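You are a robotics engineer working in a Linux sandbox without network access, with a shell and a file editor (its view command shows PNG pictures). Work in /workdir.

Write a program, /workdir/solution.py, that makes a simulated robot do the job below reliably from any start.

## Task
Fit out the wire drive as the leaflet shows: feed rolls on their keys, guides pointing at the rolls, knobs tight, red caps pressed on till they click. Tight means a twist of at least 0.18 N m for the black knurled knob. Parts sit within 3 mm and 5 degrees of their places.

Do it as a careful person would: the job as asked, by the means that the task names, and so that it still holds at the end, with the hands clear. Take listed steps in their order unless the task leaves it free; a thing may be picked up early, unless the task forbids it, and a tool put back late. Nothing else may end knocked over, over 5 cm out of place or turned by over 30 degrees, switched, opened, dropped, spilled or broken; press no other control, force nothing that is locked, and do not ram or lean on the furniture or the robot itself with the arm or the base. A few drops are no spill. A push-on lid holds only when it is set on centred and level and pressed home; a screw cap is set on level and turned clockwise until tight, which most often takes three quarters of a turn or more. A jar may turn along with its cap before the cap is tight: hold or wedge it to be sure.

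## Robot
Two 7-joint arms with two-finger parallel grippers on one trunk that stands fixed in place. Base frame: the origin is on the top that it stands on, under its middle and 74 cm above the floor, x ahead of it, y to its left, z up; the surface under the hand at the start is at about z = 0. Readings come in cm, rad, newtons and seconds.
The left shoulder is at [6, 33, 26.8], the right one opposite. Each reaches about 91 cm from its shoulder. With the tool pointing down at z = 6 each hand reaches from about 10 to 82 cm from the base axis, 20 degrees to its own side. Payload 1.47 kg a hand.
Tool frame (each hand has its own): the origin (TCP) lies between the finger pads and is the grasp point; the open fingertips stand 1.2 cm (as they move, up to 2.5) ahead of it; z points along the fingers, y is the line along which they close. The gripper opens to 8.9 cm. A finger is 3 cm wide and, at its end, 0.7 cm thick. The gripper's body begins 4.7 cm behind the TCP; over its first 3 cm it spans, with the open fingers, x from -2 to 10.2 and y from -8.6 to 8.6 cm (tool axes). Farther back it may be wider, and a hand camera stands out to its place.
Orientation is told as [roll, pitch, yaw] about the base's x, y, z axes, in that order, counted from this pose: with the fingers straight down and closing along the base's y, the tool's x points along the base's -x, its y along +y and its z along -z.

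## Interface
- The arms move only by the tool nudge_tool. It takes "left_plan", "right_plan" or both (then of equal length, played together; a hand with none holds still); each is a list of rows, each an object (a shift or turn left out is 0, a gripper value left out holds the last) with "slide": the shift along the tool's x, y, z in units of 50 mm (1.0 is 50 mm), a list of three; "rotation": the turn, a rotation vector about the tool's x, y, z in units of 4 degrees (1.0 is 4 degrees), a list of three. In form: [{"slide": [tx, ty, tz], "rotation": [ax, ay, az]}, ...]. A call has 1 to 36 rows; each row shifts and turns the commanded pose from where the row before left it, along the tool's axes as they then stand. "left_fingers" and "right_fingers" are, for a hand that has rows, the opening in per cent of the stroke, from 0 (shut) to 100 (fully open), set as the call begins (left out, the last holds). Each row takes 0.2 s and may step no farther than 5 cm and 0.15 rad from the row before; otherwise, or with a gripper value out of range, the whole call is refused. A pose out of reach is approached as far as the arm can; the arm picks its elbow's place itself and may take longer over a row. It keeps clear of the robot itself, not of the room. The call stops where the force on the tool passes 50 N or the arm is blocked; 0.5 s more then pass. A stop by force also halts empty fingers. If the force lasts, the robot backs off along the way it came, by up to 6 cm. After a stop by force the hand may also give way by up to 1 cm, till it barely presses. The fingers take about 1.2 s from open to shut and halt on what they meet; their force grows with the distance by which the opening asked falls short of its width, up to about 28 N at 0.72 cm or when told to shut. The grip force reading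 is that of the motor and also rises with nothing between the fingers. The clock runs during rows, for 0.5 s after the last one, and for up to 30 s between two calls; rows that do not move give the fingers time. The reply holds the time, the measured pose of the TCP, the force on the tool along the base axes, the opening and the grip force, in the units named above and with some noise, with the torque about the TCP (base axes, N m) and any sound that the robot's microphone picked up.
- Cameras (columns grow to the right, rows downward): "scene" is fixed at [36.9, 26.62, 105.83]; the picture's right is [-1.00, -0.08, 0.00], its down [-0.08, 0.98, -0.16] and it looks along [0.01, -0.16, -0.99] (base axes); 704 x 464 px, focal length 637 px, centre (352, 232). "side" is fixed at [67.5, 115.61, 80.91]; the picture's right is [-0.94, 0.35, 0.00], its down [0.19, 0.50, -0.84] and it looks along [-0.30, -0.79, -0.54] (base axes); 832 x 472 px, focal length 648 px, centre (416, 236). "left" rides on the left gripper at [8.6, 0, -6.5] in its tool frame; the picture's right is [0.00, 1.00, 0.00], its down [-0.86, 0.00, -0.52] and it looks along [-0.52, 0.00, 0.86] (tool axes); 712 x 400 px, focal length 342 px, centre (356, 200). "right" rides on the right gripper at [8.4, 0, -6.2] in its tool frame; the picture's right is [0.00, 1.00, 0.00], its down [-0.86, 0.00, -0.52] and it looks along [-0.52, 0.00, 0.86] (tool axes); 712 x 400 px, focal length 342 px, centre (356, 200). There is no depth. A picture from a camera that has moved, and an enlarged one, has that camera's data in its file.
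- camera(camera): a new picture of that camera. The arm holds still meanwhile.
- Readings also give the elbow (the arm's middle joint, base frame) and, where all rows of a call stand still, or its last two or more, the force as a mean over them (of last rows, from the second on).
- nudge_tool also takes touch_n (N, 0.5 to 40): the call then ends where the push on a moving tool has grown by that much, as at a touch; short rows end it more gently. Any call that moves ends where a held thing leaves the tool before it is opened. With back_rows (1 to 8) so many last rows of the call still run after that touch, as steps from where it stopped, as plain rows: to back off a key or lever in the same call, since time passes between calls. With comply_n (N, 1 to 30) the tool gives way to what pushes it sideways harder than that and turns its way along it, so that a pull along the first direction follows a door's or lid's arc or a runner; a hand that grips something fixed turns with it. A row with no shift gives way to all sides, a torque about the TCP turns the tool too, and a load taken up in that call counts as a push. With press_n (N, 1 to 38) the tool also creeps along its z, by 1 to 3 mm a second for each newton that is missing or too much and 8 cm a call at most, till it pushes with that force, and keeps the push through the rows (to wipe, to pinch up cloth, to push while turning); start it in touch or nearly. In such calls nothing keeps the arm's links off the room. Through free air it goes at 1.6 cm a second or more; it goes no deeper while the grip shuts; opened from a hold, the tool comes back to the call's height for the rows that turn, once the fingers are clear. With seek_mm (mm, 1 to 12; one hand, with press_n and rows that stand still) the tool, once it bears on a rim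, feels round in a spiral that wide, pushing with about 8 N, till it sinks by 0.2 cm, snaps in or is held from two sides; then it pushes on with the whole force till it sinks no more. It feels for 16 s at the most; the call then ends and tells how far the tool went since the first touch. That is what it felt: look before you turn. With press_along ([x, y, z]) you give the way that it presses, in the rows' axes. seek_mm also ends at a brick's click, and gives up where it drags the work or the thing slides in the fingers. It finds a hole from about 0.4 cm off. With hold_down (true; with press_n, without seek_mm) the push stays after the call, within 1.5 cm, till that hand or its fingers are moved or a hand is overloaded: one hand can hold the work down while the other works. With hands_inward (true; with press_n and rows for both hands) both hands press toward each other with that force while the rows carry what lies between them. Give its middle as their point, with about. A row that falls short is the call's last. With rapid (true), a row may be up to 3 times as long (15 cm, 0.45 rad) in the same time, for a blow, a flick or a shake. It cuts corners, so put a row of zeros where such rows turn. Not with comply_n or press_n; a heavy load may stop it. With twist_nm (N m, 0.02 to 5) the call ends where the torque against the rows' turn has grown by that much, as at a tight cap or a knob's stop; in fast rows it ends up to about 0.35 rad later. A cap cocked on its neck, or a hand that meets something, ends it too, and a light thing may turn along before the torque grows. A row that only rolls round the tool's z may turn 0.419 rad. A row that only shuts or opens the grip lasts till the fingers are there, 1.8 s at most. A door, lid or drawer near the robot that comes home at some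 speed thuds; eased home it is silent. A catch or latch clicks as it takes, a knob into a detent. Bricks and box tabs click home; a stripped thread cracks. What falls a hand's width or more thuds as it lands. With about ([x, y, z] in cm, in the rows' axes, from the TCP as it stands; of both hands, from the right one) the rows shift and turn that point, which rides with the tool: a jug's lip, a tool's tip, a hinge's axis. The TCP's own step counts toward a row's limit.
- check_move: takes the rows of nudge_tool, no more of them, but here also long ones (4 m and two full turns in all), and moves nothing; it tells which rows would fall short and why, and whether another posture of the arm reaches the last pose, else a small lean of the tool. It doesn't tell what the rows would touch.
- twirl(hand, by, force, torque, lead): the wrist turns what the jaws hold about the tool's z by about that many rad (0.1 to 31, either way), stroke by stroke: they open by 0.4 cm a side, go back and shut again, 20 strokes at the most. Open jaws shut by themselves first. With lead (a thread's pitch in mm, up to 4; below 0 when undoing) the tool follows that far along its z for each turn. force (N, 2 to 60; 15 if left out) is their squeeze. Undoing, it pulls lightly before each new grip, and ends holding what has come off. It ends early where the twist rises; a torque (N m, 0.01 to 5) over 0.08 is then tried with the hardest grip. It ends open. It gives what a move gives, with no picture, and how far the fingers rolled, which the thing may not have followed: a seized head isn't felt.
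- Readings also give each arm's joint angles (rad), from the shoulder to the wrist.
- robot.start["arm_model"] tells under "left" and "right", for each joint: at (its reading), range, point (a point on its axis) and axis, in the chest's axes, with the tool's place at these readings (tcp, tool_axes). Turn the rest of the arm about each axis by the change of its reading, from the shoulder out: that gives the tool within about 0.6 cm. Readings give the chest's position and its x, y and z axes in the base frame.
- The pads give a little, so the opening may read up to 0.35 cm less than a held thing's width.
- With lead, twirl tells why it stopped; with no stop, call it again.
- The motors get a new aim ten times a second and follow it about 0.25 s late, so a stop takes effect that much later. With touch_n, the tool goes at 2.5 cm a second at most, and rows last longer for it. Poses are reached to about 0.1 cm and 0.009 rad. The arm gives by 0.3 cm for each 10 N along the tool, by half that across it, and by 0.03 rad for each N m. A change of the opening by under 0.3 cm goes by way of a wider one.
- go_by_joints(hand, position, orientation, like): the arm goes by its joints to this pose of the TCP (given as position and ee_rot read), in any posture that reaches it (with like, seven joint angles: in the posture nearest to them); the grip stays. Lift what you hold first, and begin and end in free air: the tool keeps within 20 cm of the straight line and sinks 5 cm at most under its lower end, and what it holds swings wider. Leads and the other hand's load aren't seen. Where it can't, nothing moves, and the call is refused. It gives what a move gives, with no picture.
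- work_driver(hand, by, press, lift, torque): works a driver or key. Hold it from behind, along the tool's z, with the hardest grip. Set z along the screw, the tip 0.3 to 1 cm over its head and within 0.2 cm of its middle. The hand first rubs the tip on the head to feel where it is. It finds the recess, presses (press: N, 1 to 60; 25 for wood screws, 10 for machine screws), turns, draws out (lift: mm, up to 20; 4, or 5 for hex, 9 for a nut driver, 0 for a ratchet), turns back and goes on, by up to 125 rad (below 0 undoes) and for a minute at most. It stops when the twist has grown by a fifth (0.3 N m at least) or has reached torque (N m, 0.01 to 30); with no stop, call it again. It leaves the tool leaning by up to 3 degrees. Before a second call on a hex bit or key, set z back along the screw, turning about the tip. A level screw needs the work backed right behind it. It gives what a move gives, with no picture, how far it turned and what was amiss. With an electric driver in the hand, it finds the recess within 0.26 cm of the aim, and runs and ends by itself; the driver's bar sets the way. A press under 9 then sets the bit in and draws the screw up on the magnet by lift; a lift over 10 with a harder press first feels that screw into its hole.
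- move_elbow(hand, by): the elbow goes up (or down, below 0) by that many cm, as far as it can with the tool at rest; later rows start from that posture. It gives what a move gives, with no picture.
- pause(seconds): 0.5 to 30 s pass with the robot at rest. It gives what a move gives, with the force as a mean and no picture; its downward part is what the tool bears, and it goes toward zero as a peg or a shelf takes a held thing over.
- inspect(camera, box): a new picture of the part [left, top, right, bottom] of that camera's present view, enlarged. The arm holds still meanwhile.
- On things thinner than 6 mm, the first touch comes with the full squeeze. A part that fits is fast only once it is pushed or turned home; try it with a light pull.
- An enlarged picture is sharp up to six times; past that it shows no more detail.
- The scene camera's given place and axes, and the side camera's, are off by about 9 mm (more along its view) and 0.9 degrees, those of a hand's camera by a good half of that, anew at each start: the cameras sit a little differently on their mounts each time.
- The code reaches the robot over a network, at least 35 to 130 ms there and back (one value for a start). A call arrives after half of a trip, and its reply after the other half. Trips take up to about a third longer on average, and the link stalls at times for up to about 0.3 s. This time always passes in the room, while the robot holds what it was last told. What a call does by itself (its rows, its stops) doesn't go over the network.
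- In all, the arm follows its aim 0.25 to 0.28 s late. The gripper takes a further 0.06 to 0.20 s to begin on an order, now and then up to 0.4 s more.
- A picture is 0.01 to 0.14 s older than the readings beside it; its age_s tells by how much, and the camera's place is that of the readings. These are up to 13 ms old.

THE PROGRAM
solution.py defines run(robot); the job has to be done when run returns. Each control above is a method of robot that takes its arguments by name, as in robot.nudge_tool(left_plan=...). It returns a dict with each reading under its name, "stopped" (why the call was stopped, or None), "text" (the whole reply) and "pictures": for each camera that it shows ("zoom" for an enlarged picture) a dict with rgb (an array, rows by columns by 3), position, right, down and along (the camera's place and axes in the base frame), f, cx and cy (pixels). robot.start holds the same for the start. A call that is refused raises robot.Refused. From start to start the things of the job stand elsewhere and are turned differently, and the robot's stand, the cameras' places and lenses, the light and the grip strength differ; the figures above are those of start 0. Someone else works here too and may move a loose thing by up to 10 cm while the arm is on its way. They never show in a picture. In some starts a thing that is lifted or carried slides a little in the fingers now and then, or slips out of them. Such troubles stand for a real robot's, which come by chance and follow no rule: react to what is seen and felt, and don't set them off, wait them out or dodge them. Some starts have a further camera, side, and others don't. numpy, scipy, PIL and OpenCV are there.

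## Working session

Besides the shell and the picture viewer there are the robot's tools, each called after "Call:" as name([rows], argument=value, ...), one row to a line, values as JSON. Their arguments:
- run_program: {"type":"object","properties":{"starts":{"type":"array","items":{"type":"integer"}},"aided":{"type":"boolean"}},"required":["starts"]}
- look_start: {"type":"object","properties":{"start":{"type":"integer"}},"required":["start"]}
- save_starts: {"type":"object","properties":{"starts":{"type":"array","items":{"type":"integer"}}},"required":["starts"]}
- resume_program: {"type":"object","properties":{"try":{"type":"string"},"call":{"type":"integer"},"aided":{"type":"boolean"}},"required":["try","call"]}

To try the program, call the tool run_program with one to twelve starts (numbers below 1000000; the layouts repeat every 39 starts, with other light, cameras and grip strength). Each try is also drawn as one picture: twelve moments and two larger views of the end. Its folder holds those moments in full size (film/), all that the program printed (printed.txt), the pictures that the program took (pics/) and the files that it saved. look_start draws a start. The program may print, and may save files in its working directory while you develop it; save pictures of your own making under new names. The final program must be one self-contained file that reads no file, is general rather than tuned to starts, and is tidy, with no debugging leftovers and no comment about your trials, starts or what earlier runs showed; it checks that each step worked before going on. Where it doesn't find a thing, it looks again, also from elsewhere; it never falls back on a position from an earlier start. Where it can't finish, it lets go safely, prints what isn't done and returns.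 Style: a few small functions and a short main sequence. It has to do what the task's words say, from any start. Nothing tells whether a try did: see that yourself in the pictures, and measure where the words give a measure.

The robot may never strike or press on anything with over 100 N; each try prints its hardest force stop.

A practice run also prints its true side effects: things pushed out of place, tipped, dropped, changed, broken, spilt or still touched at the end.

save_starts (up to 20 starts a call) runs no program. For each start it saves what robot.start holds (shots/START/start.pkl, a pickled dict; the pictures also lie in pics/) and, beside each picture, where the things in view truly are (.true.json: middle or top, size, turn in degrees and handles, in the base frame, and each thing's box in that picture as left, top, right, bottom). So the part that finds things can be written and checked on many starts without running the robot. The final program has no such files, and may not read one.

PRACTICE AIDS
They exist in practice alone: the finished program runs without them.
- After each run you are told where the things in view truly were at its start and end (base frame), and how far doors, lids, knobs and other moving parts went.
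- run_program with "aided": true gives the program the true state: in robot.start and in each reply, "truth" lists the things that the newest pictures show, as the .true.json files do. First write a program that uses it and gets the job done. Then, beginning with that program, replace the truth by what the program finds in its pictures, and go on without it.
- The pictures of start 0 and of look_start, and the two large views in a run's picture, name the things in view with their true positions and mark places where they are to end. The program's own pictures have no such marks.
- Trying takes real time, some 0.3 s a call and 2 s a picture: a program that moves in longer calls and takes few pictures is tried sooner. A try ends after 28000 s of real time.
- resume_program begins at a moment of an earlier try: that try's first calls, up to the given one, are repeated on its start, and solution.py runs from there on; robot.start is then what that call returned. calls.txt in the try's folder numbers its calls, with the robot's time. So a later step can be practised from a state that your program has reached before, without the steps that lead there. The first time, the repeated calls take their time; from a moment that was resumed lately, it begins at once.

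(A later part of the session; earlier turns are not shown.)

View /workdir/tmp/m1.png

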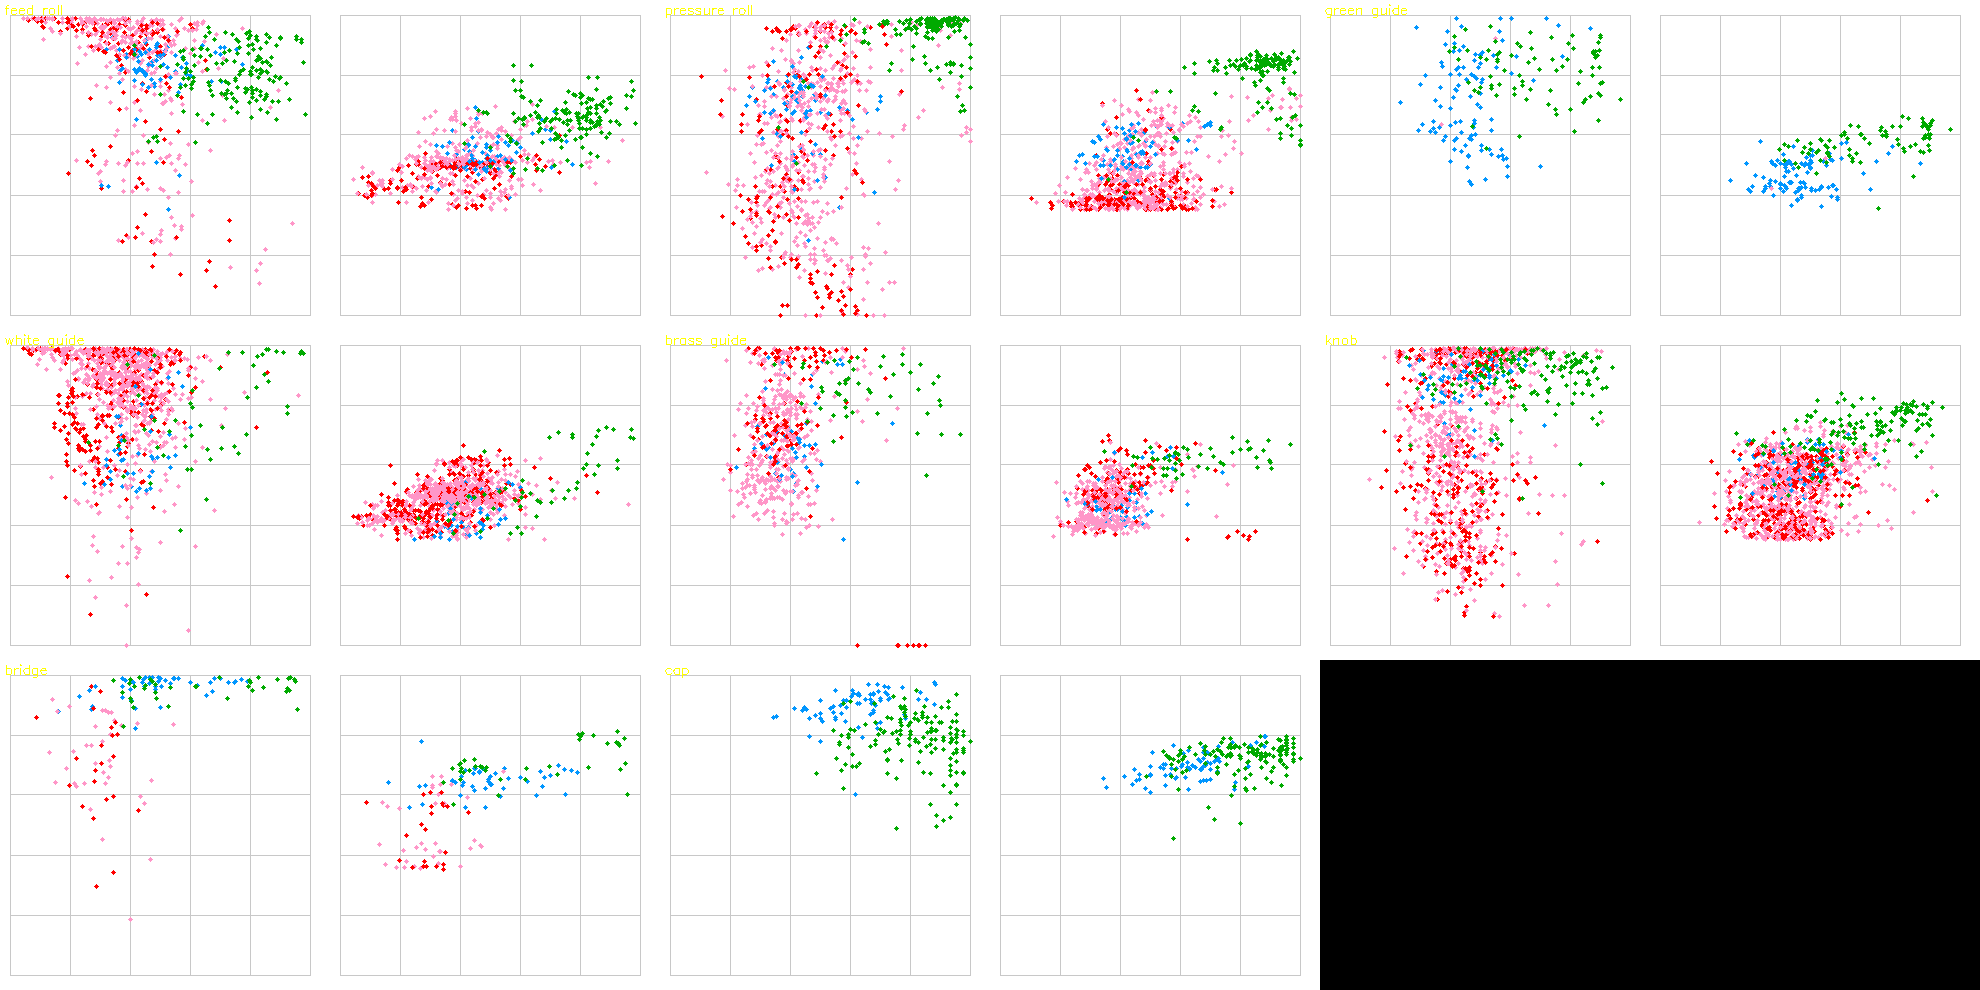

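```bash
cd /workdir && ls -la . src tmp runs 2>/dev/null | head -120 && wc -l src/*.py && cat build.sh
```

```text
.:
total 88
drwxr-xr-x 10 agent agent  4096 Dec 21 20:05 .
drwxr-xr-x 22 root  root   4096 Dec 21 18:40 ..
drwx------  3 agent agent  4096 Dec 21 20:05 .config
drwxr-xr-x  2 agent agent  4096 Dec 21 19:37 __pycache__
-rwxr-xr-x  1 agent agent   167 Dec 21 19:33 build.sh
drwxr-xr-x  2 agent agent  4096 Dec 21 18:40 pics
drwxr-xr-x 20 agent agent  4096 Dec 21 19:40 runs
drwxr-xr-x 41 agent agent  4096 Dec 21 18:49 shots
-rw-r--r--  1 agent agent 43275 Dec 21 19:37 solution.py
drwxr-xr-x  2 agent agent  4096 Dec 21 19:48 src
drwxr-xr-x  3 agent agent  4096 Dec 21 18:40 start0
drwxr-xr-x  2 agent agent  4096 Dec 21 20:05 tmp

runs:
total 80
drwxr-xr-x 20 agent agent 4096 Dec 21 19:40 .
drwxr-xr-x 10 agent agent 4096 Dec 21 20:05 ..
drwxr-xr-x  4 agent agent 4096 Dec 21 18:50 003_start0
drwxr-xr-x  4 agent agent 4096 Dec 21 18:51 004_start0
drwxr-xr-x  4 agent agent 4096 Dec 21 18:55 005_start0
drwxr-xr-x  4 agent agent 4096 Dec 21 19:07 006_start0
drwxr-xr-x  4 agent agent 4096 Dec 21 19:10 007_start0
drwxr-xr-x  4 agent agent 4096 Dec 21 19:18 008_start0
drwxr-xr-x  4 agent agent 4096 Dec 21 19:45 009_start0
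drwxr-xr-x  4 agent agent 4096 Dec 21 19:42 009_start13
drwxr-xr-x  4 agent agent 4096 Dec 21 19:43 009_start14
drwxr-xr-x  4 agent agent 4096 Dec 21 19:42 009_start15
drwxr-xr-x  4 agent agent 4096 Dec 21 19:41 009_start2
drwxr-xr-x  4 agent agent 4096 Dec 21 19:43 009_start22
drwxr-xr-x  4 agent agent 4096 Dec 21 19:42 009_start29
drwxr-xr-x  4 agent agent 4096 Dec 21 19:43 009_start3
drwxr-xr-x  4 agent agent 4096 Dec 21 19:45 009_start30
drwxr-xr-x  4 agent agent 4096 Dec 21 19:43 009_start33
drwxr-xr-x  4 agent agent 4096 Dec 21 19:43 009_start5
drwxr-xr-x  4 agent agent 4096 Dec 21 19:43 009_start9

src:
total 64
drwxr-xr-x  2 agent agent  4096 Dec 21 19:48 .
drwxr-xr-x 10 agent agent  4096 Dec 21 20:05 ..
-rw-r--r--  1 agent agent  3613 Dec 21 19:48 a_geometry.py
-rw-r--r--  1 agent agent 10201 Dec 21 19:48 b_arm.py
-rw-r--r--  1 agent agent  2781 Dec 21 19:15 c_plan.py
-rw-r--r--  1 agent agent  3652 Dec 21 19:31 d_shapes.py
-rw-r--r--  1 agent agent  8133 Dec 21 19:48 e_vision.py
-rw-r--r--  1 agent agent  4261 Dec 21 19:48 f_things.py
-rw-r--r--  1 agent agent 10106 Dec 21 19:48 g_bench.py
-rw-r--r--  1 agent agent  2280 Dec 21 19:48 h_find.py

tmp:
total 4008
drwxr-xr-x  2 agent agent    4096 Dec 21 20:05 .
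drwxr-xr-x 10 agent agent    4096 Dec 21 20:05 ..
-rw-r--r--  1 agent agent    1461 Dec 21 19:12 armfit.py
-rw-r--r--  1 agent agent     704 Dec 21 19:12 balls.py
-rw-r--r--  1 agent agent    2996 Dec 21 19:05 base0.py
-rw-r--r--  1 agent agent     208 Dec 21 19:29 c_left0.npy
-rw-r--r--  1 agent agent     208 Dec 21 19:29 c_left1.npy
-rw-r--r--  1 agent agent     208 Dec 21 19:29 c_right0.npy
-rw-r--r--  1 agent agent     208 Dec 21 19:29 c_right1.npy
-rw-r--r--  1 agent agent    3168 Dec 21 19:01 cal.py
-rw-r--r--  1 agent agent    3214 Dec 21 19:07 cal2.py
-rw-r--r--  1 agent agent    3182 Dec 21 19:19 cal3.py
-rw-r--r--  1 agent agent    2443 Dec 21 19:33 dev.py
-rw-r--r--  1 agent agent    3059 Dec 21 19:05 drives.pkl
-rw-r--r--  1 agent agent    2046 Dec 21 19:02 drv.py
-rw-r--r--  1 agent agent    3623 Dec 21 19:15 ex3.py
-rw-r--r--  1 agent agent    1019 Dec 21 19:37 ex4.py
-rw-r--r--  1 agent agent    1287 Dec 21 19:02 kin.py
-rw-r--r--  1 agent agent    1408 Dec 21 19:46 lib.py
-rw-r--r--  1 agent agent  228564 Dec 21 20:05 m1.png
-rw-r--r--  1 agent agent 1201760 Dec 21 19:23 m2.png
-rw-r--r--  1 agent agent     920 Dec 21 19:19 meas.py
-rw-r--r--  1 agent agent     818 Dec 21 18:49 mont.py
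-rw-r--r--  1 agent agent    1229 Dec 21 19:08 side.py
-rw-r--r--  1 agent agent 2511518 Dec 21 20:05 stats.pkl
-rw-r--r--  1 agent agent    1048 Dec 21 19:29 t1.py
-rw-r--r--  1 agent agent    2097 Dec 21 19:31 t2.py
-rw-r--r--  1 agent agent     812 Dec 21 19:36 t3.py
-rw-r--r--  1 agent agent     645 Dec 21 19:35 t4.py
-rw-r--r--  1 agent agent     146 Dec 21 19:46 t5.py
-rw-r--r--  1 agent agent    1391 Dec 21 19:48 t6.py
-rw-r--r--  1 agent agent    2139 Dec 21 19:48 t7.py
-rw-r--r--  1 agent agent     341 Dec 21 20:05 t8.py
-rw-r--r--  1 agent agent    1293 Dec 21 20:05 t9.py
-rw-r--r--  1 agent agent     856 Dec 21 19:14 t_ik.py
-rw-r--r--  1 agent agent    1524 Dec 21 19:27 tones.py
-rw-r--r--  1 agent agent     499 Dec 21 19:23 tv.py
-rw-r--r--  1 agent agent    2368 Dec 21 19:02 u.py
-rw-r--r--  1 agent agent     320 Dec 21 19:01 x0.npy
-rw-r--r--  1 agent agent     320 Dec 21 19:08 x1.npy
-rw-r--r--  1 agent agent     320 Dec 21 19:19 x2.npy
  116 src/a_geometry.py
  195 src/b_arm.py
   59 src/c_plan.py
   65 src/d_shapes.py
  159 src/e_vision.py
   91 src/f_things.py
  194 src/g_bench.py
   38 src/h_find.py
  917 total
#!/bin/bash
# usage: build.sh [extra files]  -> solution.py
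cd /workdir; cat src/[a-y]_*.py "$@" > solution.py; python3 -m py_compile solution.py && wc -l solution.py
```

```bash
cd /workdir && cat src/a_geometry.py src/b_arm.py src/c_plan.py
```

```text
"""Fit out the wire drive: feed rolls, pressure rolls, guides, knobs, bridge, caps.

Lengths are in cm, angles in rad, and poses are 4 x 4 matrices in the robot's base frame.
"""
from dataclasses import dataclass
from functools import cached_property
from itertools import product

import cv2
import numpy as np
from numpy import pi
from numpy.linalg import inv, norm
from scipy import ndimage
from scipy.spatial.transform import Rotation


class Failed(Exception):
    """A step did not work."""


# ---------------------------------------------------------------- geometry

def pose(x=0.0, y=0.0, z=0.0, rx=0.0, ry=0.0, rz=0.0):
    """A shift, and a turn about the fixed x, y and z axes in that order."""
    T = np.eye(4)
    T[:3, :3] = Rotation.from_euler("xyz", [rx, ry, rz]).as_matrix()
    T[:3, 3] = x, y, z
    return T


def apply(T, points):
    return np.asarray(points, float) @ T[:3, :3].T + T[:3, 3]


def turn_of(T):
    return Rotation.from_matrix(T[..., :3, :3]).as_rotvec()


def yaw_of(T):
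    return np.arctan2(T[1, 0], T[0, 0])


def apart(A, B):
    return norm(A[:3, 3] - B[:3, 3])


def unit(vectors):
    return vectors / (norm(vectors, axis=-1, keepdims=True) + 1e-12)


def grid(*ranges):
    return np.array(list(product(*ranges)), float)


def span(half, step):
    return np.arange(-round(half / step), round(half / step) + 1) * step


def wrap(angle):
    return (angle + pi) % (2 * pi) - pi


def circle(count):
    return np.arange(count) * 2 * pi / count


def box(T, x, y, z, rounding=0.0):
    """A solid that spans the given ranges in frame T, with its upright edges rounded."""
    low, high = np.array([x, y, z], float).T
    return inv(T @ pose(*(low + high) / 2)), (high - low) / 2, rounding


def post(T, radius, z):
    return box(T, (-radius, radius), (-radius, radius), z, radius)


def placed(solids, T):
    return [(own @ inv(T), half, rounding) for own, half, rounding in solids]


def distance(solids, points):
    """Distance of each point from the nearest solid, below 0 inside it."""
    flat = points.reshape(-1, 3).astype(np.float32)
    nearest = np.full(len(flat), 99, np.float32)
    for T, half, rounding in solids:
        x, y, z = (np.abs(T[:3, :3].astype(np.float32) @ flat.T + T[:3, 3:].astype(np.float32))
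                   - (half - [rounding, rounding, 0]).astype(np.float32)[:, None])
        r = np.hypot(np.maximum(x, 0), np.maximum(y, 0)) + np.minimum(np.maximum(x, y), 0) - rounding
        d = np.hypot(np.maximum(r, 0), np.maximum(z, 0)) + np.minimum(np.maximum(r, z), 0)
        nearest = np.minimum(nearest, d)
    return nearest.reshape(points.shape[:-1])


def gap(solids, poses, balls):
    """For each pose, the clearance of the balls (x, y, z, radius) that ride on it."""
    points = balls[:, :3] @ poses[..., :3, :3].swapaxes(-1, -2) + poses[..., None, :3, 3]
    return (distance(solids, points) - balls[:, 3]).min(-1)


def hidden(solids, eye, points):
    """Which of the points lie in or behind a solid, seen from the eye."""
    behind = np.zeros(points.shape[:-1], bool)
    for T, half, rounding in solids:
        start, half = apply(T, eye), half - [0.15 * rounding, 0.15 * rounding, 0]
        way = apply(T, points) - start + 1e-9
        a, b = (-half - start) / way, (half - start) / way
        behind |= np.maximum(np.minimum(a, b).max(-1), 0) < np.minimum(np.maximum(a, b).min(-1), 1)
    return behind


def beads(a, b, radius, spacing):
    """Balls in a row from a to b."""
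    count = 1 + int(np.ceil(norm(np.subtract(a, b)) / spacing))
    return np.c_[np.linspace(a, b, count), np.full(count, radius)]


# ---------------------------------------------------------------- the robot

ORIGIN = np.eye(4)
DOWN = pose(ry=pi)
STROKE = 8.9
# The right arm stretched upward, from its foot: link, two ends and radius. The left is its mirror image.
LINKS = [(2, (0, 7.5, 26.8), (0, 7.5, 39), 4.8), (2, (0, 0, 40), (0, 0, 47), 5),
         (3, (0, 0, 47), (5.3, 0, 56), 5), (4, (5.3, -9, 56), (-2.5, -9, 67), 4.5),
         (5, (-2.5, 0, 68), (-2.5, 0, 77), 4.5), (5, (-2.5, -6.5, 84), (-2.5, -5.5, 90.4), 3.8),
         (6, (-2.5, 0, 90.4), (-10.1, 0, 90.4), 4.2), (6, (-10.1, 0, 87), (-10.1, 0, 99), 4.2)]
TRUNK = [post(pose(-1), 4.9, (0, 11)), box(ORIGIN, (-12, 6), (-3.2, 3.2), (9, 11.5), 1),
         post(pose(-1, 0, 11, ry=-0.233), 2.2, (0, 120))]
# Starting values for joints 3, 5 and 6: the plain posture, then those that reach near the arm's own foot.
POSTURES = [(0, 0, 1.1)] + [(s * a, s * b, c) for s in (1, -1) for a, b, c in
                            ((0.8, 0.3, 1.1), (1.3, 1.2, 1.2), (0, 1.6, 0.3), (0.3, 2.6, -0.9), (-0.5, 2.4, -0.9))]


def fingertip(opening):
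    """How far the fingertips stand ahead of the TCP."""
    return np.sqrt(5.5 ** 2 - (opening / 2 - 0.9) ** 2) - 2.99


def finger_balls(opening):
    """Points on the outside of both fingers."""
    rows = [beads((-half, opening / 2 + out, fingertip(opening) - back),
                  (half, opening / 2 + out, fingertip(opening) - back), 0, 0.75)
            for back, out, half in ((0, 0, 1.5), (0, 0.7, 1.5), (1, 0.7, 1.5), (1, 1.2, 0.9), (2, 0, 1.5),
                                    (2, 0.7, 1.5), (2.4, 1.2, 0.9), (3.8, 0, 1.5), (3.8, 0.7, 1.5),
                                    (3.8, 2.0, 1.1), (5, 3.3, 1.1), (6.1, 4.1, 1.1))]
    side = np.vstack(rows)
    return np.vstack([side, side * [1, -1, 1, 1]])


def finger_solids(opening):
    """The fingers as they stand in a hand camera's view."""
    return [box(pose(0, 0, fingertip(opening), rz=turn) @ pose(y=opening / 2), x, y, z) for turn in (0, pi)
            for x, y, z in (((-1.6, 1.6), (0.06, 0.8), (-4, 0.1)), ((-1, 1), (0.7, 1.4), (-4, -1.1)),
                            ((-1.6, 1.6), (0.1, 2.4), (-8, -3.2)), ((-1.6, 1.6), (2, 4.5), (-8, -4.4)))]


def body_balls():
    """The gripper's body with its knuckles, motor box and camera."""
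    return np.vstack([beads((0, -4, -6.7), (0, 4, -6.7), 2.1, 1.4), beads((0, -6, -7), (0, 6, -7), 1.5, 12),
                      beads((0, -3, -9.5), (0, 3, -9.5), 3, 2), beads((0, -2, -13), (0, 2, -13), 3.9, 2),
                      beads((-4, -1.5, -9.5), (-4, 1.5, -9.5), 1.8, 1.5), beads((3, 0, -12), (9, 0, -8), 1, 1.5),
                      beads((9.2, 0, -7.3), (9.2, 0, -7.3), 2.5, 1)])


BODY = body_balls()


class Arm:
    """One arm: its kinematics and shape, and the calls that move it."""

    def __init__(self, robot, name):
        self.robot, self.name, self.reply = robot, name, robot.start
        model, chest = robot.start["arm_model"][name], np.array(robot.start["chest position"])
        self.limits = np.array(model["range"]).T + [[0.07], [-0.07]]
        self.axes, self.points = np.array(model["axis"]), model["point"] + chest
        self.at, self.tcp = np.array(model["at"]), np.eye(4)
        self.tcp[:3, :3], self.tcp[:3, 3] = np.transpose(model["tool_axes"]), model["tcp"] + chest
        self.foot = pose(*self.points[0, :2])
        self.side = np.sign(self.axes[0, 2])
        upright = self.frames(np.zeros(7))
        self.links = []
        for link, a, b, radius in LINKS:
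            ends = apply(inv(upright[link]) @ self.foot, np.array([a, b]) * [1, self.side, 1])
            self.links.append((link, beads(*ends, radius, 4)))
        self.column = [post(self.foot, 6.4, (0, 1.2)), post(self.foot, 5.2, (0, 32)),
                       box(self.foot, (-9.5, 0), (-2.5, 2.5), (0, 5))]

    def frames(self, q):
        """How each link has moved from the model's posture, for joint angles q (..., 7)."""
        T = np.broadcast_to(ORIGIN, q.shape[:-1] + (4, 4))
        frames = [T]
        for i, (axis, point) in enumerate(zip(self.axes, self.points)):
            K = np.zeros((4, 4))
            K[:3, :3] = np.cross(np.eye(3), axis / norm(axis))
            K[:3, 3] = -K[:3, :3] @ point
            angle = (q[..., i] - self.at[i])[..., None, None]
            T = T @ (ORIGIN + np.sin(angle) * K + (1 - np.cos(angle)) * K @ K)
            frames.append(T)
        return frames

    def forward(self, q):
        return self.frames(q)[7] @ self.tcp

    def inverse(self, goals, q, steps=14):
        """Joint angles near q for each of the goals, and whether they reach it."""
        q = np.array(np.broadcast_to(q, (len(goals), 7)), float)
        for _ in range(steps):
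            frames = np.stack(self.frames(q), 1)
            T = frames[:, 7] @ self.tcp
            error = np.c_[goals[:, :3, 3] - T[:, :3, 3], 20 * turn_of(goals @ inv(T))]
            axes = np.einsum("nkij,kj->nki", frames[:, :7, :3, :3], self.axes)
            points = np.einsum("nkij,kj->nki", frames[:, :7, :3, :3], self.points) + frames[:, :7, :3, 3]
            J = np.concatenate([np.cross(axes, T[:, None, :3, 3] - points), 20 * axes], 2)
            J[:, :6] *= np.where((q <= self.limits[0]) | (q >= self.limits[1]), 0.1, 1)[:, :6, None]
            step = (J @ np.linalg.solve(J.swapaxes(1, 2) @ J + 0.1 * np.eye(6), error[..., None]))[..., 0]
            q += step / np.maximum(1, np.abs(step).max(1, keepdims=True) / 0.5)
            q[:, :6] = np.clip(q[:, :6], *self.limits[:, :6])
        return q, norm(error, axis=1) < 0.05

    def solve(self, goals, postures):
        """Joint angles for each of the goals in its kind of posture, and whether they reach it."""
        wrist = (goals @ [0, 0, -24.7, 1])[:, :3] - self.foot[:3, 3]
        reach = np.clip((norm(wrist[:, :2], axis=1) - 30) / 40, 0, 1)
        q = np.tile([0, -0.5, 0, 2.7, 0, 0, 0], (len(goals), 1))
        q[:, [2, 4, 5]] = postures
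        q += np.outer(reach, [0, 1.2, 0, -1.6, 0, 0.3, 0])
        offset = self.forward(q)[:, :2, 3] - self.foot[:2, 3]
        q[:, 0] = self.side * wrap(np.arctan2(wrist[:, 1], wrist[:, 0]) - np.arctan2(offset[:, 1], offset[:, 0]))
        twist = inv(self.forward(q)) @ goals
        q[:, 6] = self.side * np.arctan2(twist[:, 1, 0] - twist[:, 0, 1], twist[:, 0, 0] + twist[:, 1, 1])
        q, reached = self.inverse(goals, q, 18)
        q[:, 6] = wrap(q[:, 6])
        return q, reached & (np.abs(q[:, 6]) < self.limits[1, 6] - 0.15)

    def link_gap(self, solids, q):
        """Clearance of the links from the solids, and of the wrist and hand from the arm's own base."""
        frames = self.frames(q)
        gaps = [gap(solids + (self.column if link > 4 else []), frames[link], balls) for link, balls in self.links]
        for link, balls in self.links[:2]:
            for late, moving in self.links[5:] + [(7, np.c_[apply(self.tcp, BODY[:, :3]), BODY[:, 3]])]:
                between = inv(frames[link]) @ frames[late]
                points = moving[:, :3] @ between[..., :3, :3].swapaxes(-1, -2) + between[..., None, :3, 3]
                spans = norm(points[..., None, :] - balls[:, :3], axis=-1) - balls[:, 3] - moving[:, 3:]
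                gaps.append(spans.min((-1, -2)))
        return np.min(gaps, 0)

    def solids(self):
        """The arm as it stands, as an obstacle for the other one."""
        frames = self.frames(self.q)
        groups = [(frames[link], balls) for link, balls in self.links]
        groups.append((self.tool, np.array([[0, 0, -1, 5], [0, 0, -8, 7], [9, 0, -7, 3.0]])))
        return self.column + [post(pose(*apply(T, ball[:3])), ball[3], (-ball[3], ball[3]))
                              for T, balls in groups for ball in balls[::max(1, len(balls) // 2)]]

    def read(self, what):
        return np.array(self.reply[f"{self.name}_{what}"])

    @property
    def q(self):
        return self.read("joint angles")

    @property
    def tool(self):
        return pose(*self.read("position"), *self.read("ee_rot")) @ DOWN

    @property
    def opening(self):
        return float(self.read("width"))

    def call(self, control, **arguments):
        try:
            self.reply = getattr(self.robot, control)(**arguments)
        except self.robot.Refused as refusal:
            raise Failed(f"{control} was refused: {refusal}")
        return self.reply["stopped"]

    def nudge(self, rows, opening=None, **options):
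        if opening is not None:
            options[f"{self.name}_fingers"] = float(np.clip(100 * opening / STROKE, 0, 100))
        return self.call("nudge_tool", **{f"{self.name}_plan": rows}, **options)

    def rows(self, goal, step):
        """Rows along the straight line from the tool to the goal."""
        change = inv(self.tool) @ goal
        shift, turn = change[:3, 3], turn_of(change)
        count = int(np.clip(np.ceil(max(norm(shift) / step, norm(turn) / 0.12)), 1, 34))
        return [{"slide": Rotation.from_rotvec(-turn * i / count).apply(shift / count / 5).tolist(),
                 "rotation": (np.degrees(turn / count) / 4).tolist()} for i in range(count)]

    def glide(self, goal, step=2.0, **options):
        """Go straight to the goal and come to rest; returns why it stopped early, if it did."""
        return self.nudge(self.rows(goal, step) + [{}], **options)

    def can_glide(self, goal):
        return "fall short" not in self.robot.check_move(**{f"{self.name}_plan": self.rows(goal, 3)})["text"]

    def grip(self, opening):
        self.nudge([{}], opening)

    def swing(self, goal):
        """Go to the joint angles, in short pieces so that the way stays the one that was checked."""
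        start = self.q
        for q in np.linspace(start, goal, 2 + int(np.abs(goal - start)[:6].max() / 0.9))[1:]:
            T = self.forward(q)
            orientation = Rotation.from_matrix((T @ DOWN)[:3, :3]).as_euler("xyz")
            stopped = self.call("go_by_joints", hand=self.name, position=T[:3, 3].tolist(),
                                orientation=orientation.tolist(), like=q.tolist())
            if stopped or np.abs(self.q - q).max() > 0.3:
                raise Failed(f"the {self.name} arm did not arrive ({stopped})")


# ---------------------------------------------------------------- ways through the room

def hand_balls(opening, load=None):
    """The whole hand in the tool's frame, with what it carries."""
    return np.vstack([finger_balls(opening), BODY] + ([] if load is None else [load]))


def postures_for(arm, solids, goals, hovers):
    """For each goal, the cost and the angles of the best posture at its hover pose that also reaches the goal."""
    count, kinds = len(goals), len(POSTURES)
    q, reached = arm.solve(np.repeat(goals, kinds, 0), np.tile(POSTURES, (count, 1)))
    above, reached_above = arm.inverse(np.repeat(hovers, kinds, 0), q, 8)
    both = np.stack([q, above], 1)
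    slack = np.minimum(both - arm.limits[0], arm.limits[1] - both).min((1, 2))
    good = reached & reached_above & (slack > 0.03) & (np.abs(q - above).max(1) < 0.9)
    cost = np.full(len(q), np.inf)
    if good.any():
        room = arm.link_gap(solids, both[good]).min(1)
        cost[good] = (np.where(room < 0.3, np.inf, 0.3 * np.maximum(0, 3 - room))
                      + 3 * np.maximum(0, 0.3 - slack[good]) + 0.2 * np.abs(q[good, 2])
                      + np.abs(above[good] - arm.q) @ [0.05, 0.05, 0.1, 0.05, 0.15, 0.05, 0.04])
    best = cost.reshape(count, kinds).argmin(1) + kinds * np.arange(count)
    return cost[best], above[best]


def route(arm, goal, solids, load=None):
    """Joint angles to pass on a clear way from where the arm stands to the goal."""
    hand = hand_balls(arm.opening, load)

    def room(q):
        return np.minimum(arm.link_gap(solids, q) + 1, gap(solids + arm.column, arm.forward(q), hand))

    def clear(a, b):
        q = np.linspace(a, b, 3 + int(np.abs(b - a) @ [14, 14, 10, 10, 6, 6, 3]))
        from_ends = norm(q[:, None] - ends, axis=2)
        return (room(q) >= np.minimum(2.5, at_ends - 0.15 + 3 * from_ends).min(1)).all()

    def raised(q, height):
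        T = arm.forward(q)
        return arm.inverse((pose(z=max(0, height - T[2, 3])) @ T)[None], q)[0][0].clip(*arm.limits)

    ends = np.array([arm.q, goal])
    at_ends = room(ends)
    chance = np.random.default_rng(0)
    for attempt in range(120):
        height = (0, 19, 26, 34)[min(attempt, 3) if attempt < 4 else 1 + attempt % 3]
        vias = [raised(q, height) for q in ends] if height else []
        if attempt >= 4:
            middle = np.mean(vias, 0) + chance.normal(0, 0.25 + attempt / 200, 7)
            vias.insert(1, middle.clip(*arm.limits))
        way = [ends[0], *vias, goal]
        if all(clear(a, b) for a, b in zip(way, way[1:])):
            for i in range(len(way) - 2, 0, -1):
                if clear(way[i - 1], way[i + 1]):
                    del way[i]
            return way[1:]
    raise Failed(f"no clear way for the {arm.name} arm")
```

```bash
cd /workdir && cat src/d_shapes.py src/e_vision.py
```

```text
# ---------------------------------------------------------------- shapes

RED, GREEN, YELLOW, DARK, GREY, TABLE = range(6)


def lathe(profile, T=ORIGIN, count=24):
    """Rings about the z axis, one for each (radius, height) of the profile."""
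    radius, z = np.array(profile, float).T[:, :, None]
    radius, angle = radius / np.cos(pi / count), circle(count) + pi / count
    return apply(T, np.stack([radius * np.cos(angle), radius * np.sin(angle), z + 0 * angle], -1))


def brick(x, y, z, T=ORIGIN):
    return apply(T, lathe([(0, z[0]), (1, z[0]), (1, z[1]), (0, z[1])], count=4) * [x, y, 1])


def hole(x, y, T, count=24):
    """The rim of a hole that goes down from T, with these half widths."""
    return apply(T, lathe([(1.01, 0.002), (1, 0.002), (1, -0.1)], count=count) * [x, y, 1])


class Shape:
    """Surfaces given as rings and their tones, with points along their edges and on their faces."""

    def __init__(self, *surfaces, spacing=0.25):
        quads, tones, edges = [], [], []
        for rings, tone in surfaces:
            after = np.roll(rings, -1, 1)
            face = len(quads) + np.arange(rings[1:, :, 0].size).reshape(len(rings) - 1, -1)
            quads += list(np.stack([rings[:-1], after[:-1], after[1:], rings[1:]], 2).reshape(-1, 4, 3))
            tones += list(np.repeat(np.broadcast_to(tone, len(face)), face.shape[1]))
            for a, b, one, other in ((rings[1:-1], after[1:-1], face[:-1], face[1:]),
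                                     (rings[:-1], rings[1:], np.roll(face, 1, 1), face)):
                edges += zip(a.reshape(-1, 3), b.reshape(-1, 3), one.ravel(), other.ravel())
        self.quads, tones = np.array(quads), np.array(tones)
        areas = np.cross(self.quads[:, 2] - self.quads[:, 0], self.quads[:, 3] - self.quads[:, 1])
        self.normals, areas = unit(areas), norm(areas, axis=1)
        self.inward = np.cross(self.normals[:, None], np.roll(self.quads, -1, 1) - self.quads)
        rows = [(a + (b - a) * (i + 0.5) / count, unit(b - a), (one, other)) for a, b, one, other in edges
                for count in [int(norm(b - a) / spacing + 0.8)] for i in range(count)]
        self.points, self.tangents, self.sides = (np.array(column) for column in zip(*rows))
        one, other = self.sides.T
        self.sharp = ((self.normals[one] * self.normals[other]).sum(1) < 0.75) | (tones[one] != tones[other])
        chance = np.random.default_rng(0)
        self.faces = chance.choice(len(areas), 200, p=areas / areas.sum())
        self.spots = np.einsum("nk,nki->ni", chance.dirichlet([2] * 4, 200), self.quads[self.faces])
        self.tones = tones[self.faces]

    def seen(self, T, eye, blockers=()):
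        """Which edge points and which face points the eye sees when the shape stands at T."""
        own_eye = apply(inv(T), eye)
        height = ((own_eye - self.quads[:, 0]) * self.normals).sum(1)
        front = height > 0
        one, other = front[self.sides].T
        seen = np.r_[(one != other) | (one & self.sharp), front[self.faces]]
        points = np.vstack([self.points, self.spots])[seen]
        rays = own_eye - points
        share = 1 - height[front] / (rays @ self.normals[front].T + 1e-12)
        i, k = np.nonzero((share * norm(rays, axis=1)[:, None] > 0.03) & (share < 1))
        hits, k = points[i] + share[i, k, None] * rays[i], np.flatnonzero(front)[k]
        inside = (np.einsum("nki,nki->nk", hits[:, None] - self.quads[k], self.inward[k]) >= -1e-9).all(1)
        seen[seen] = ~(np.isin(np.arange(len(points)), i[inside]) | hidden(blockers, eye, apply(T, points)))
        return seen[:len(self.points)], seen[len(self.points):]


# ---------------------------------------------------------------- pictures

class View:
    """A picture in logarithmic colours, with its camera's pose and lens, the table's colour and what is in the way."""

    def __init__(self, shade, T, f, centre, table=None, blockers=()):
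        self.shade, self.T, self.f, self.centre, self.table, self.blockers = shade, T, f, centre, table, list(blockers)
        self.eye, self.size = T[:3, 3], np.array(shade.shape[1::-1])

    @staticmethod
    def of(picture, correction=ORIGIN):
        T = np.eye(4)
        T[:3, :3] = Rotation.from_matrix(np.transpose([picture[k] for k in ("right", "down", "along")])).as_matrix()
        T[:3, 3] = picture["position"]
        return View(np.log(np.float32(picture["rgb"]) + 8), T @ correction, picture["f"],
                    np.array([picture["cx"], picture["cy"]]) - 0.5)

    def project(self, points):
        q = (points - self.eye) @ self.T[:3, :3]
        return q[..., :2] / np.maximum(q[..., 2:], 0.1) * self.f + self.centre

    def onto(self, pixels, z):
        """Where the rays through the pixels meet the level z."""
        rays = (pixels - self.centre) / self.f @ self.T[:3, :2].T + self.T[:3, 2]
        return self.eye + rays * (z - self.eye[2]) / np.minimum(rays[..., 2:], -1e-3)

    def scale(self, point):
        """Pixels for each cm at the point."""
        return self.f / max((point - self.eye) @ self.T[:3, 2], 1)

    def shows(self, points):
        pixels = self.project(points)
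        return ((pixels > 3) & (pixels < self.size - 4)).all(-1)

    def pixels(self):
        return np.stack(np.meshgrid(*map(np.arange, self.size)), -1)

    def blocked(self, solids, z):
        """For each pixel, whether a solid hides the level z."""
        coarse = hidden(solids + self.blockers, self.eye, self.onto(self.pixels()[1::4, 1::4], z))
        return cv2.resize(np.float32(coarse), self.size.tolist()) > 0.1

    def at(self, pixels):
        return cv2.remap(self.shade, np.float32(pixels), None, cv2.INTER_LINEAR, borderMode=cv2.BORDER_REPLICATE)

    def patch(self, point, half, scale):
        """The part of the picture round the point, at so many pixels for each cm."""
        zoom, size = scale / self.scale(point), int(2 * half * scale)
        shift = size / 2 - zoom * self.project(point)
        shade = cv2.GaussianBlur(self.shade, (0, 0), 0.4 / zoom) if zoom < 0.8 else self.shade
        shade = cv2.warpAffine(shade, np.c_[zoom * np.eye(2), shift], (size, size), borderMode=cv2.BORDER_REPLICATE)
        return View(shade, self.T, self.f * zoom, self.centre * zoom + shift, self.table, self.blockers)

    @cached_property
    def tones(self):
        """How far each pixel is red, green, yellow, dark, grey or like the table."""
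        r, g, b = np.moveaxis(cv2.GaussianBlur(self.shade, (0, 0), 1) - np.float32(self.table), -1, 0)
        red, green, yellow, dark, blue = np.clip([(r - g - 0.3 - 0.4 * np.maximum(g - b, 0)) / 0.2, (g - r - 0.28) / 0.2,
                                                  (g - b - 0.15) / 0.2, (-np.maximum(r, g) - 0.5) / 0.3,
                                                  (b - r - 0.04) / 0.07], 0, 1)
        plain = 1 - np.maximum.reduce([red, green, yellow])
        return np.array([red, green, yellow * np.clip((r - g + 0.1) / 0.1, 0, 1) * (1 - red), dark * plain,
                         blue * plain * (1 - dark), (1 - blue) * plain * (1 - dark)])

    @cached_property
    def edges(self):
        """How near each pixel is to an edge, for eight directions."""
        smooth = cv2.GaussianBlur(self.shade, (0, 0), 0.7)
        du, dv = cv2.Sobel(smooth, -1, 1, 0) / 8, cv2.Sobel(smooth, -1, 0, 1) / 8
        total, layers = norm(np.hypot(du, dv), axis=-1) + 1e-6, []
        for angle in circle(8) / 2:
            across = norm(du * np.float32(np.cos(angle)) + dv * np.float32(np.sin(angle)), axis=-1)
            layers.append(cv2.GaussianBlur(across / (across + 0.04) * (across / total) ** 4, (0, 0), 0.8))
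        return np.array(layers)


def outline(view, shape, T, edges):
    """The chosen edge points of the shape at T, and the directions across these edges in the picture."""
    points = apply(T, shape.points[edges])
    along = unit(view.project(points + 0.01 * shape.tangents[edges] @ T[:3, :3].T) - view.project(points))
    return points, along[:, ::-1] * [1, -1]


def match(view, shape, poses, shifts, blockers=(), tone_weight=0.0):
    """Try each pose at each shift; the best one and its score."""
    def score(layers, which, points):
        u, v = np.moveaxis(np.clip(view.project(points + shifts[:, None]) + 0.5, 0, view.size - 1).astype(int), -1, 0)
        return layers[which, v, u].sum(1) / (len(points) + 2)

    best = poses[0], 0.0
    for T in poses:
        edges, faces = shape.seen(T, view.eye, [*blockers, *view.blockers])
        points, across = outline(view, shape, T, edges)
        directions = np.round(np.arctan2(across[:, 1], across[:, 0]) * 8 / pi).astype(int) % 8
        scores = (1 - tone_weight) * score(view.edges, directions, points)
        if tone_weight:
            scores += tone_weight * score(view.tones, shape.tones[faces], apply(T, shape.spots[faces]))
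        if scores.max() > best[1]:
            best = pose(*shifts[scores.argmax()]) @ T, scores.max()
    return best


def settle(errors, spread, tolerance, rounds=4):
    """The values, each within about its spread of zero, that bring most of the errors within the tolerance."""
    x = np.zeros(len(spread))
    for _ in range(rounds):
        e = errors(x * spread)
        J = np.transpose([errors((x + 1e-4 * step) * spread) - e for step in np.eye(len(x))]) / 1e-4
        weighted = J.T * 40 / len(e) / (tolerance ** 2 + e ** 2)
        x -= np.linalg.solve(weighted @ J + np.eye(len(x)), weighted @ e + x)
    return x * spread


@dataclass
class Fit:
    """A shape's pose, the share of its edges that the picture bears out, and where it shows them."""
    pose: np.ndarray
    support: float = 0.0
    count: int = 0
    points: np.ndarray = None
    pixels: np.ndarray = None
    across: np.ndarray = None

    def errors(self, view, T):
        """How far the edges of the shape at T lie from those in the picture, in cm."""
        return ((view.project(apply(T, self.points)) - self.pixels) * self.across).sum(1) / view.scale(self.pose[:3, 3])


def refine(view, shape, start, spread, blockers=(), axes=ORIGIN, reaches=(0.25, 0.15, 0.08, 0.06)):
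    """Draw the shape's edges onto the picture's, moving it by about spread (x, y, z, rx, ry, rz in the axes)."""
    frame = axes.copy()
    frame[:3, 3] = apply(start, shape.spots.mean(0))
    scale, fit = view.scale(frame[:3, 3]), Fit(start)

    def moved(x):
        return frame @ pose(*x) @ inv(frame) @ start

    for reach in reaches:
        edges = shape.seen(fit.pose, view.eye, [*blockers, *view.blockers])[0] & view.shows(apply(fit.pose, shape.points))
        if edges.sum() < 12:
            return Fit(start)
        points, across = outline(view, shape, fit.pose, edges)
        steps = span(max(reach * scale, 1.5) + 2, 0.5)
        lines = view.project(points)[:, None] + steps[:, None] * across[:, None]
        slope = 2 * norm(ndimage.gaussian_filter1d(view.at(lines), max(1.6, scale / 30), axis=1, order=1), axis=2)
        left, middle, right = slope[:, 2:-4], slope[:, 3:-3], slope[:, 4:-2]
        peaks = (middle > left) & (middle >= right) & (middle > 0.025 / max(1, scale / 40))
        k = (peaks * np.sqrt(middle) * np.exp(-(steps[3:-3] / steps[-3]) ** 2)).argmax(1)
        i = np.flatnonzero(peaks[np.arange(len(k)), k])
        if len(i) < 10:
            return Fit(start)
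        a, b, c = left[i, k[i]], middle[i, k[i]], right[i, k[i]]
        pixels = lines[i, k[i] + 3] + (0.25 * (a - c) / (a - 2 * b + c))[:, None] * across[i]
        fit = Fit(fit.pose, 0, edges.sum(), shape.points[edges][i], pixels, across[i])
        fit.pose = moved(settle(lambda x: fit.errors(view, moved(x)), np.array(spread), reach / 3))
        fit.support = (np.abs(fit.errors(view, fit.pose)) < 0.04 + 0.5 / scale).sum() / edges.sum()
    return fit
```

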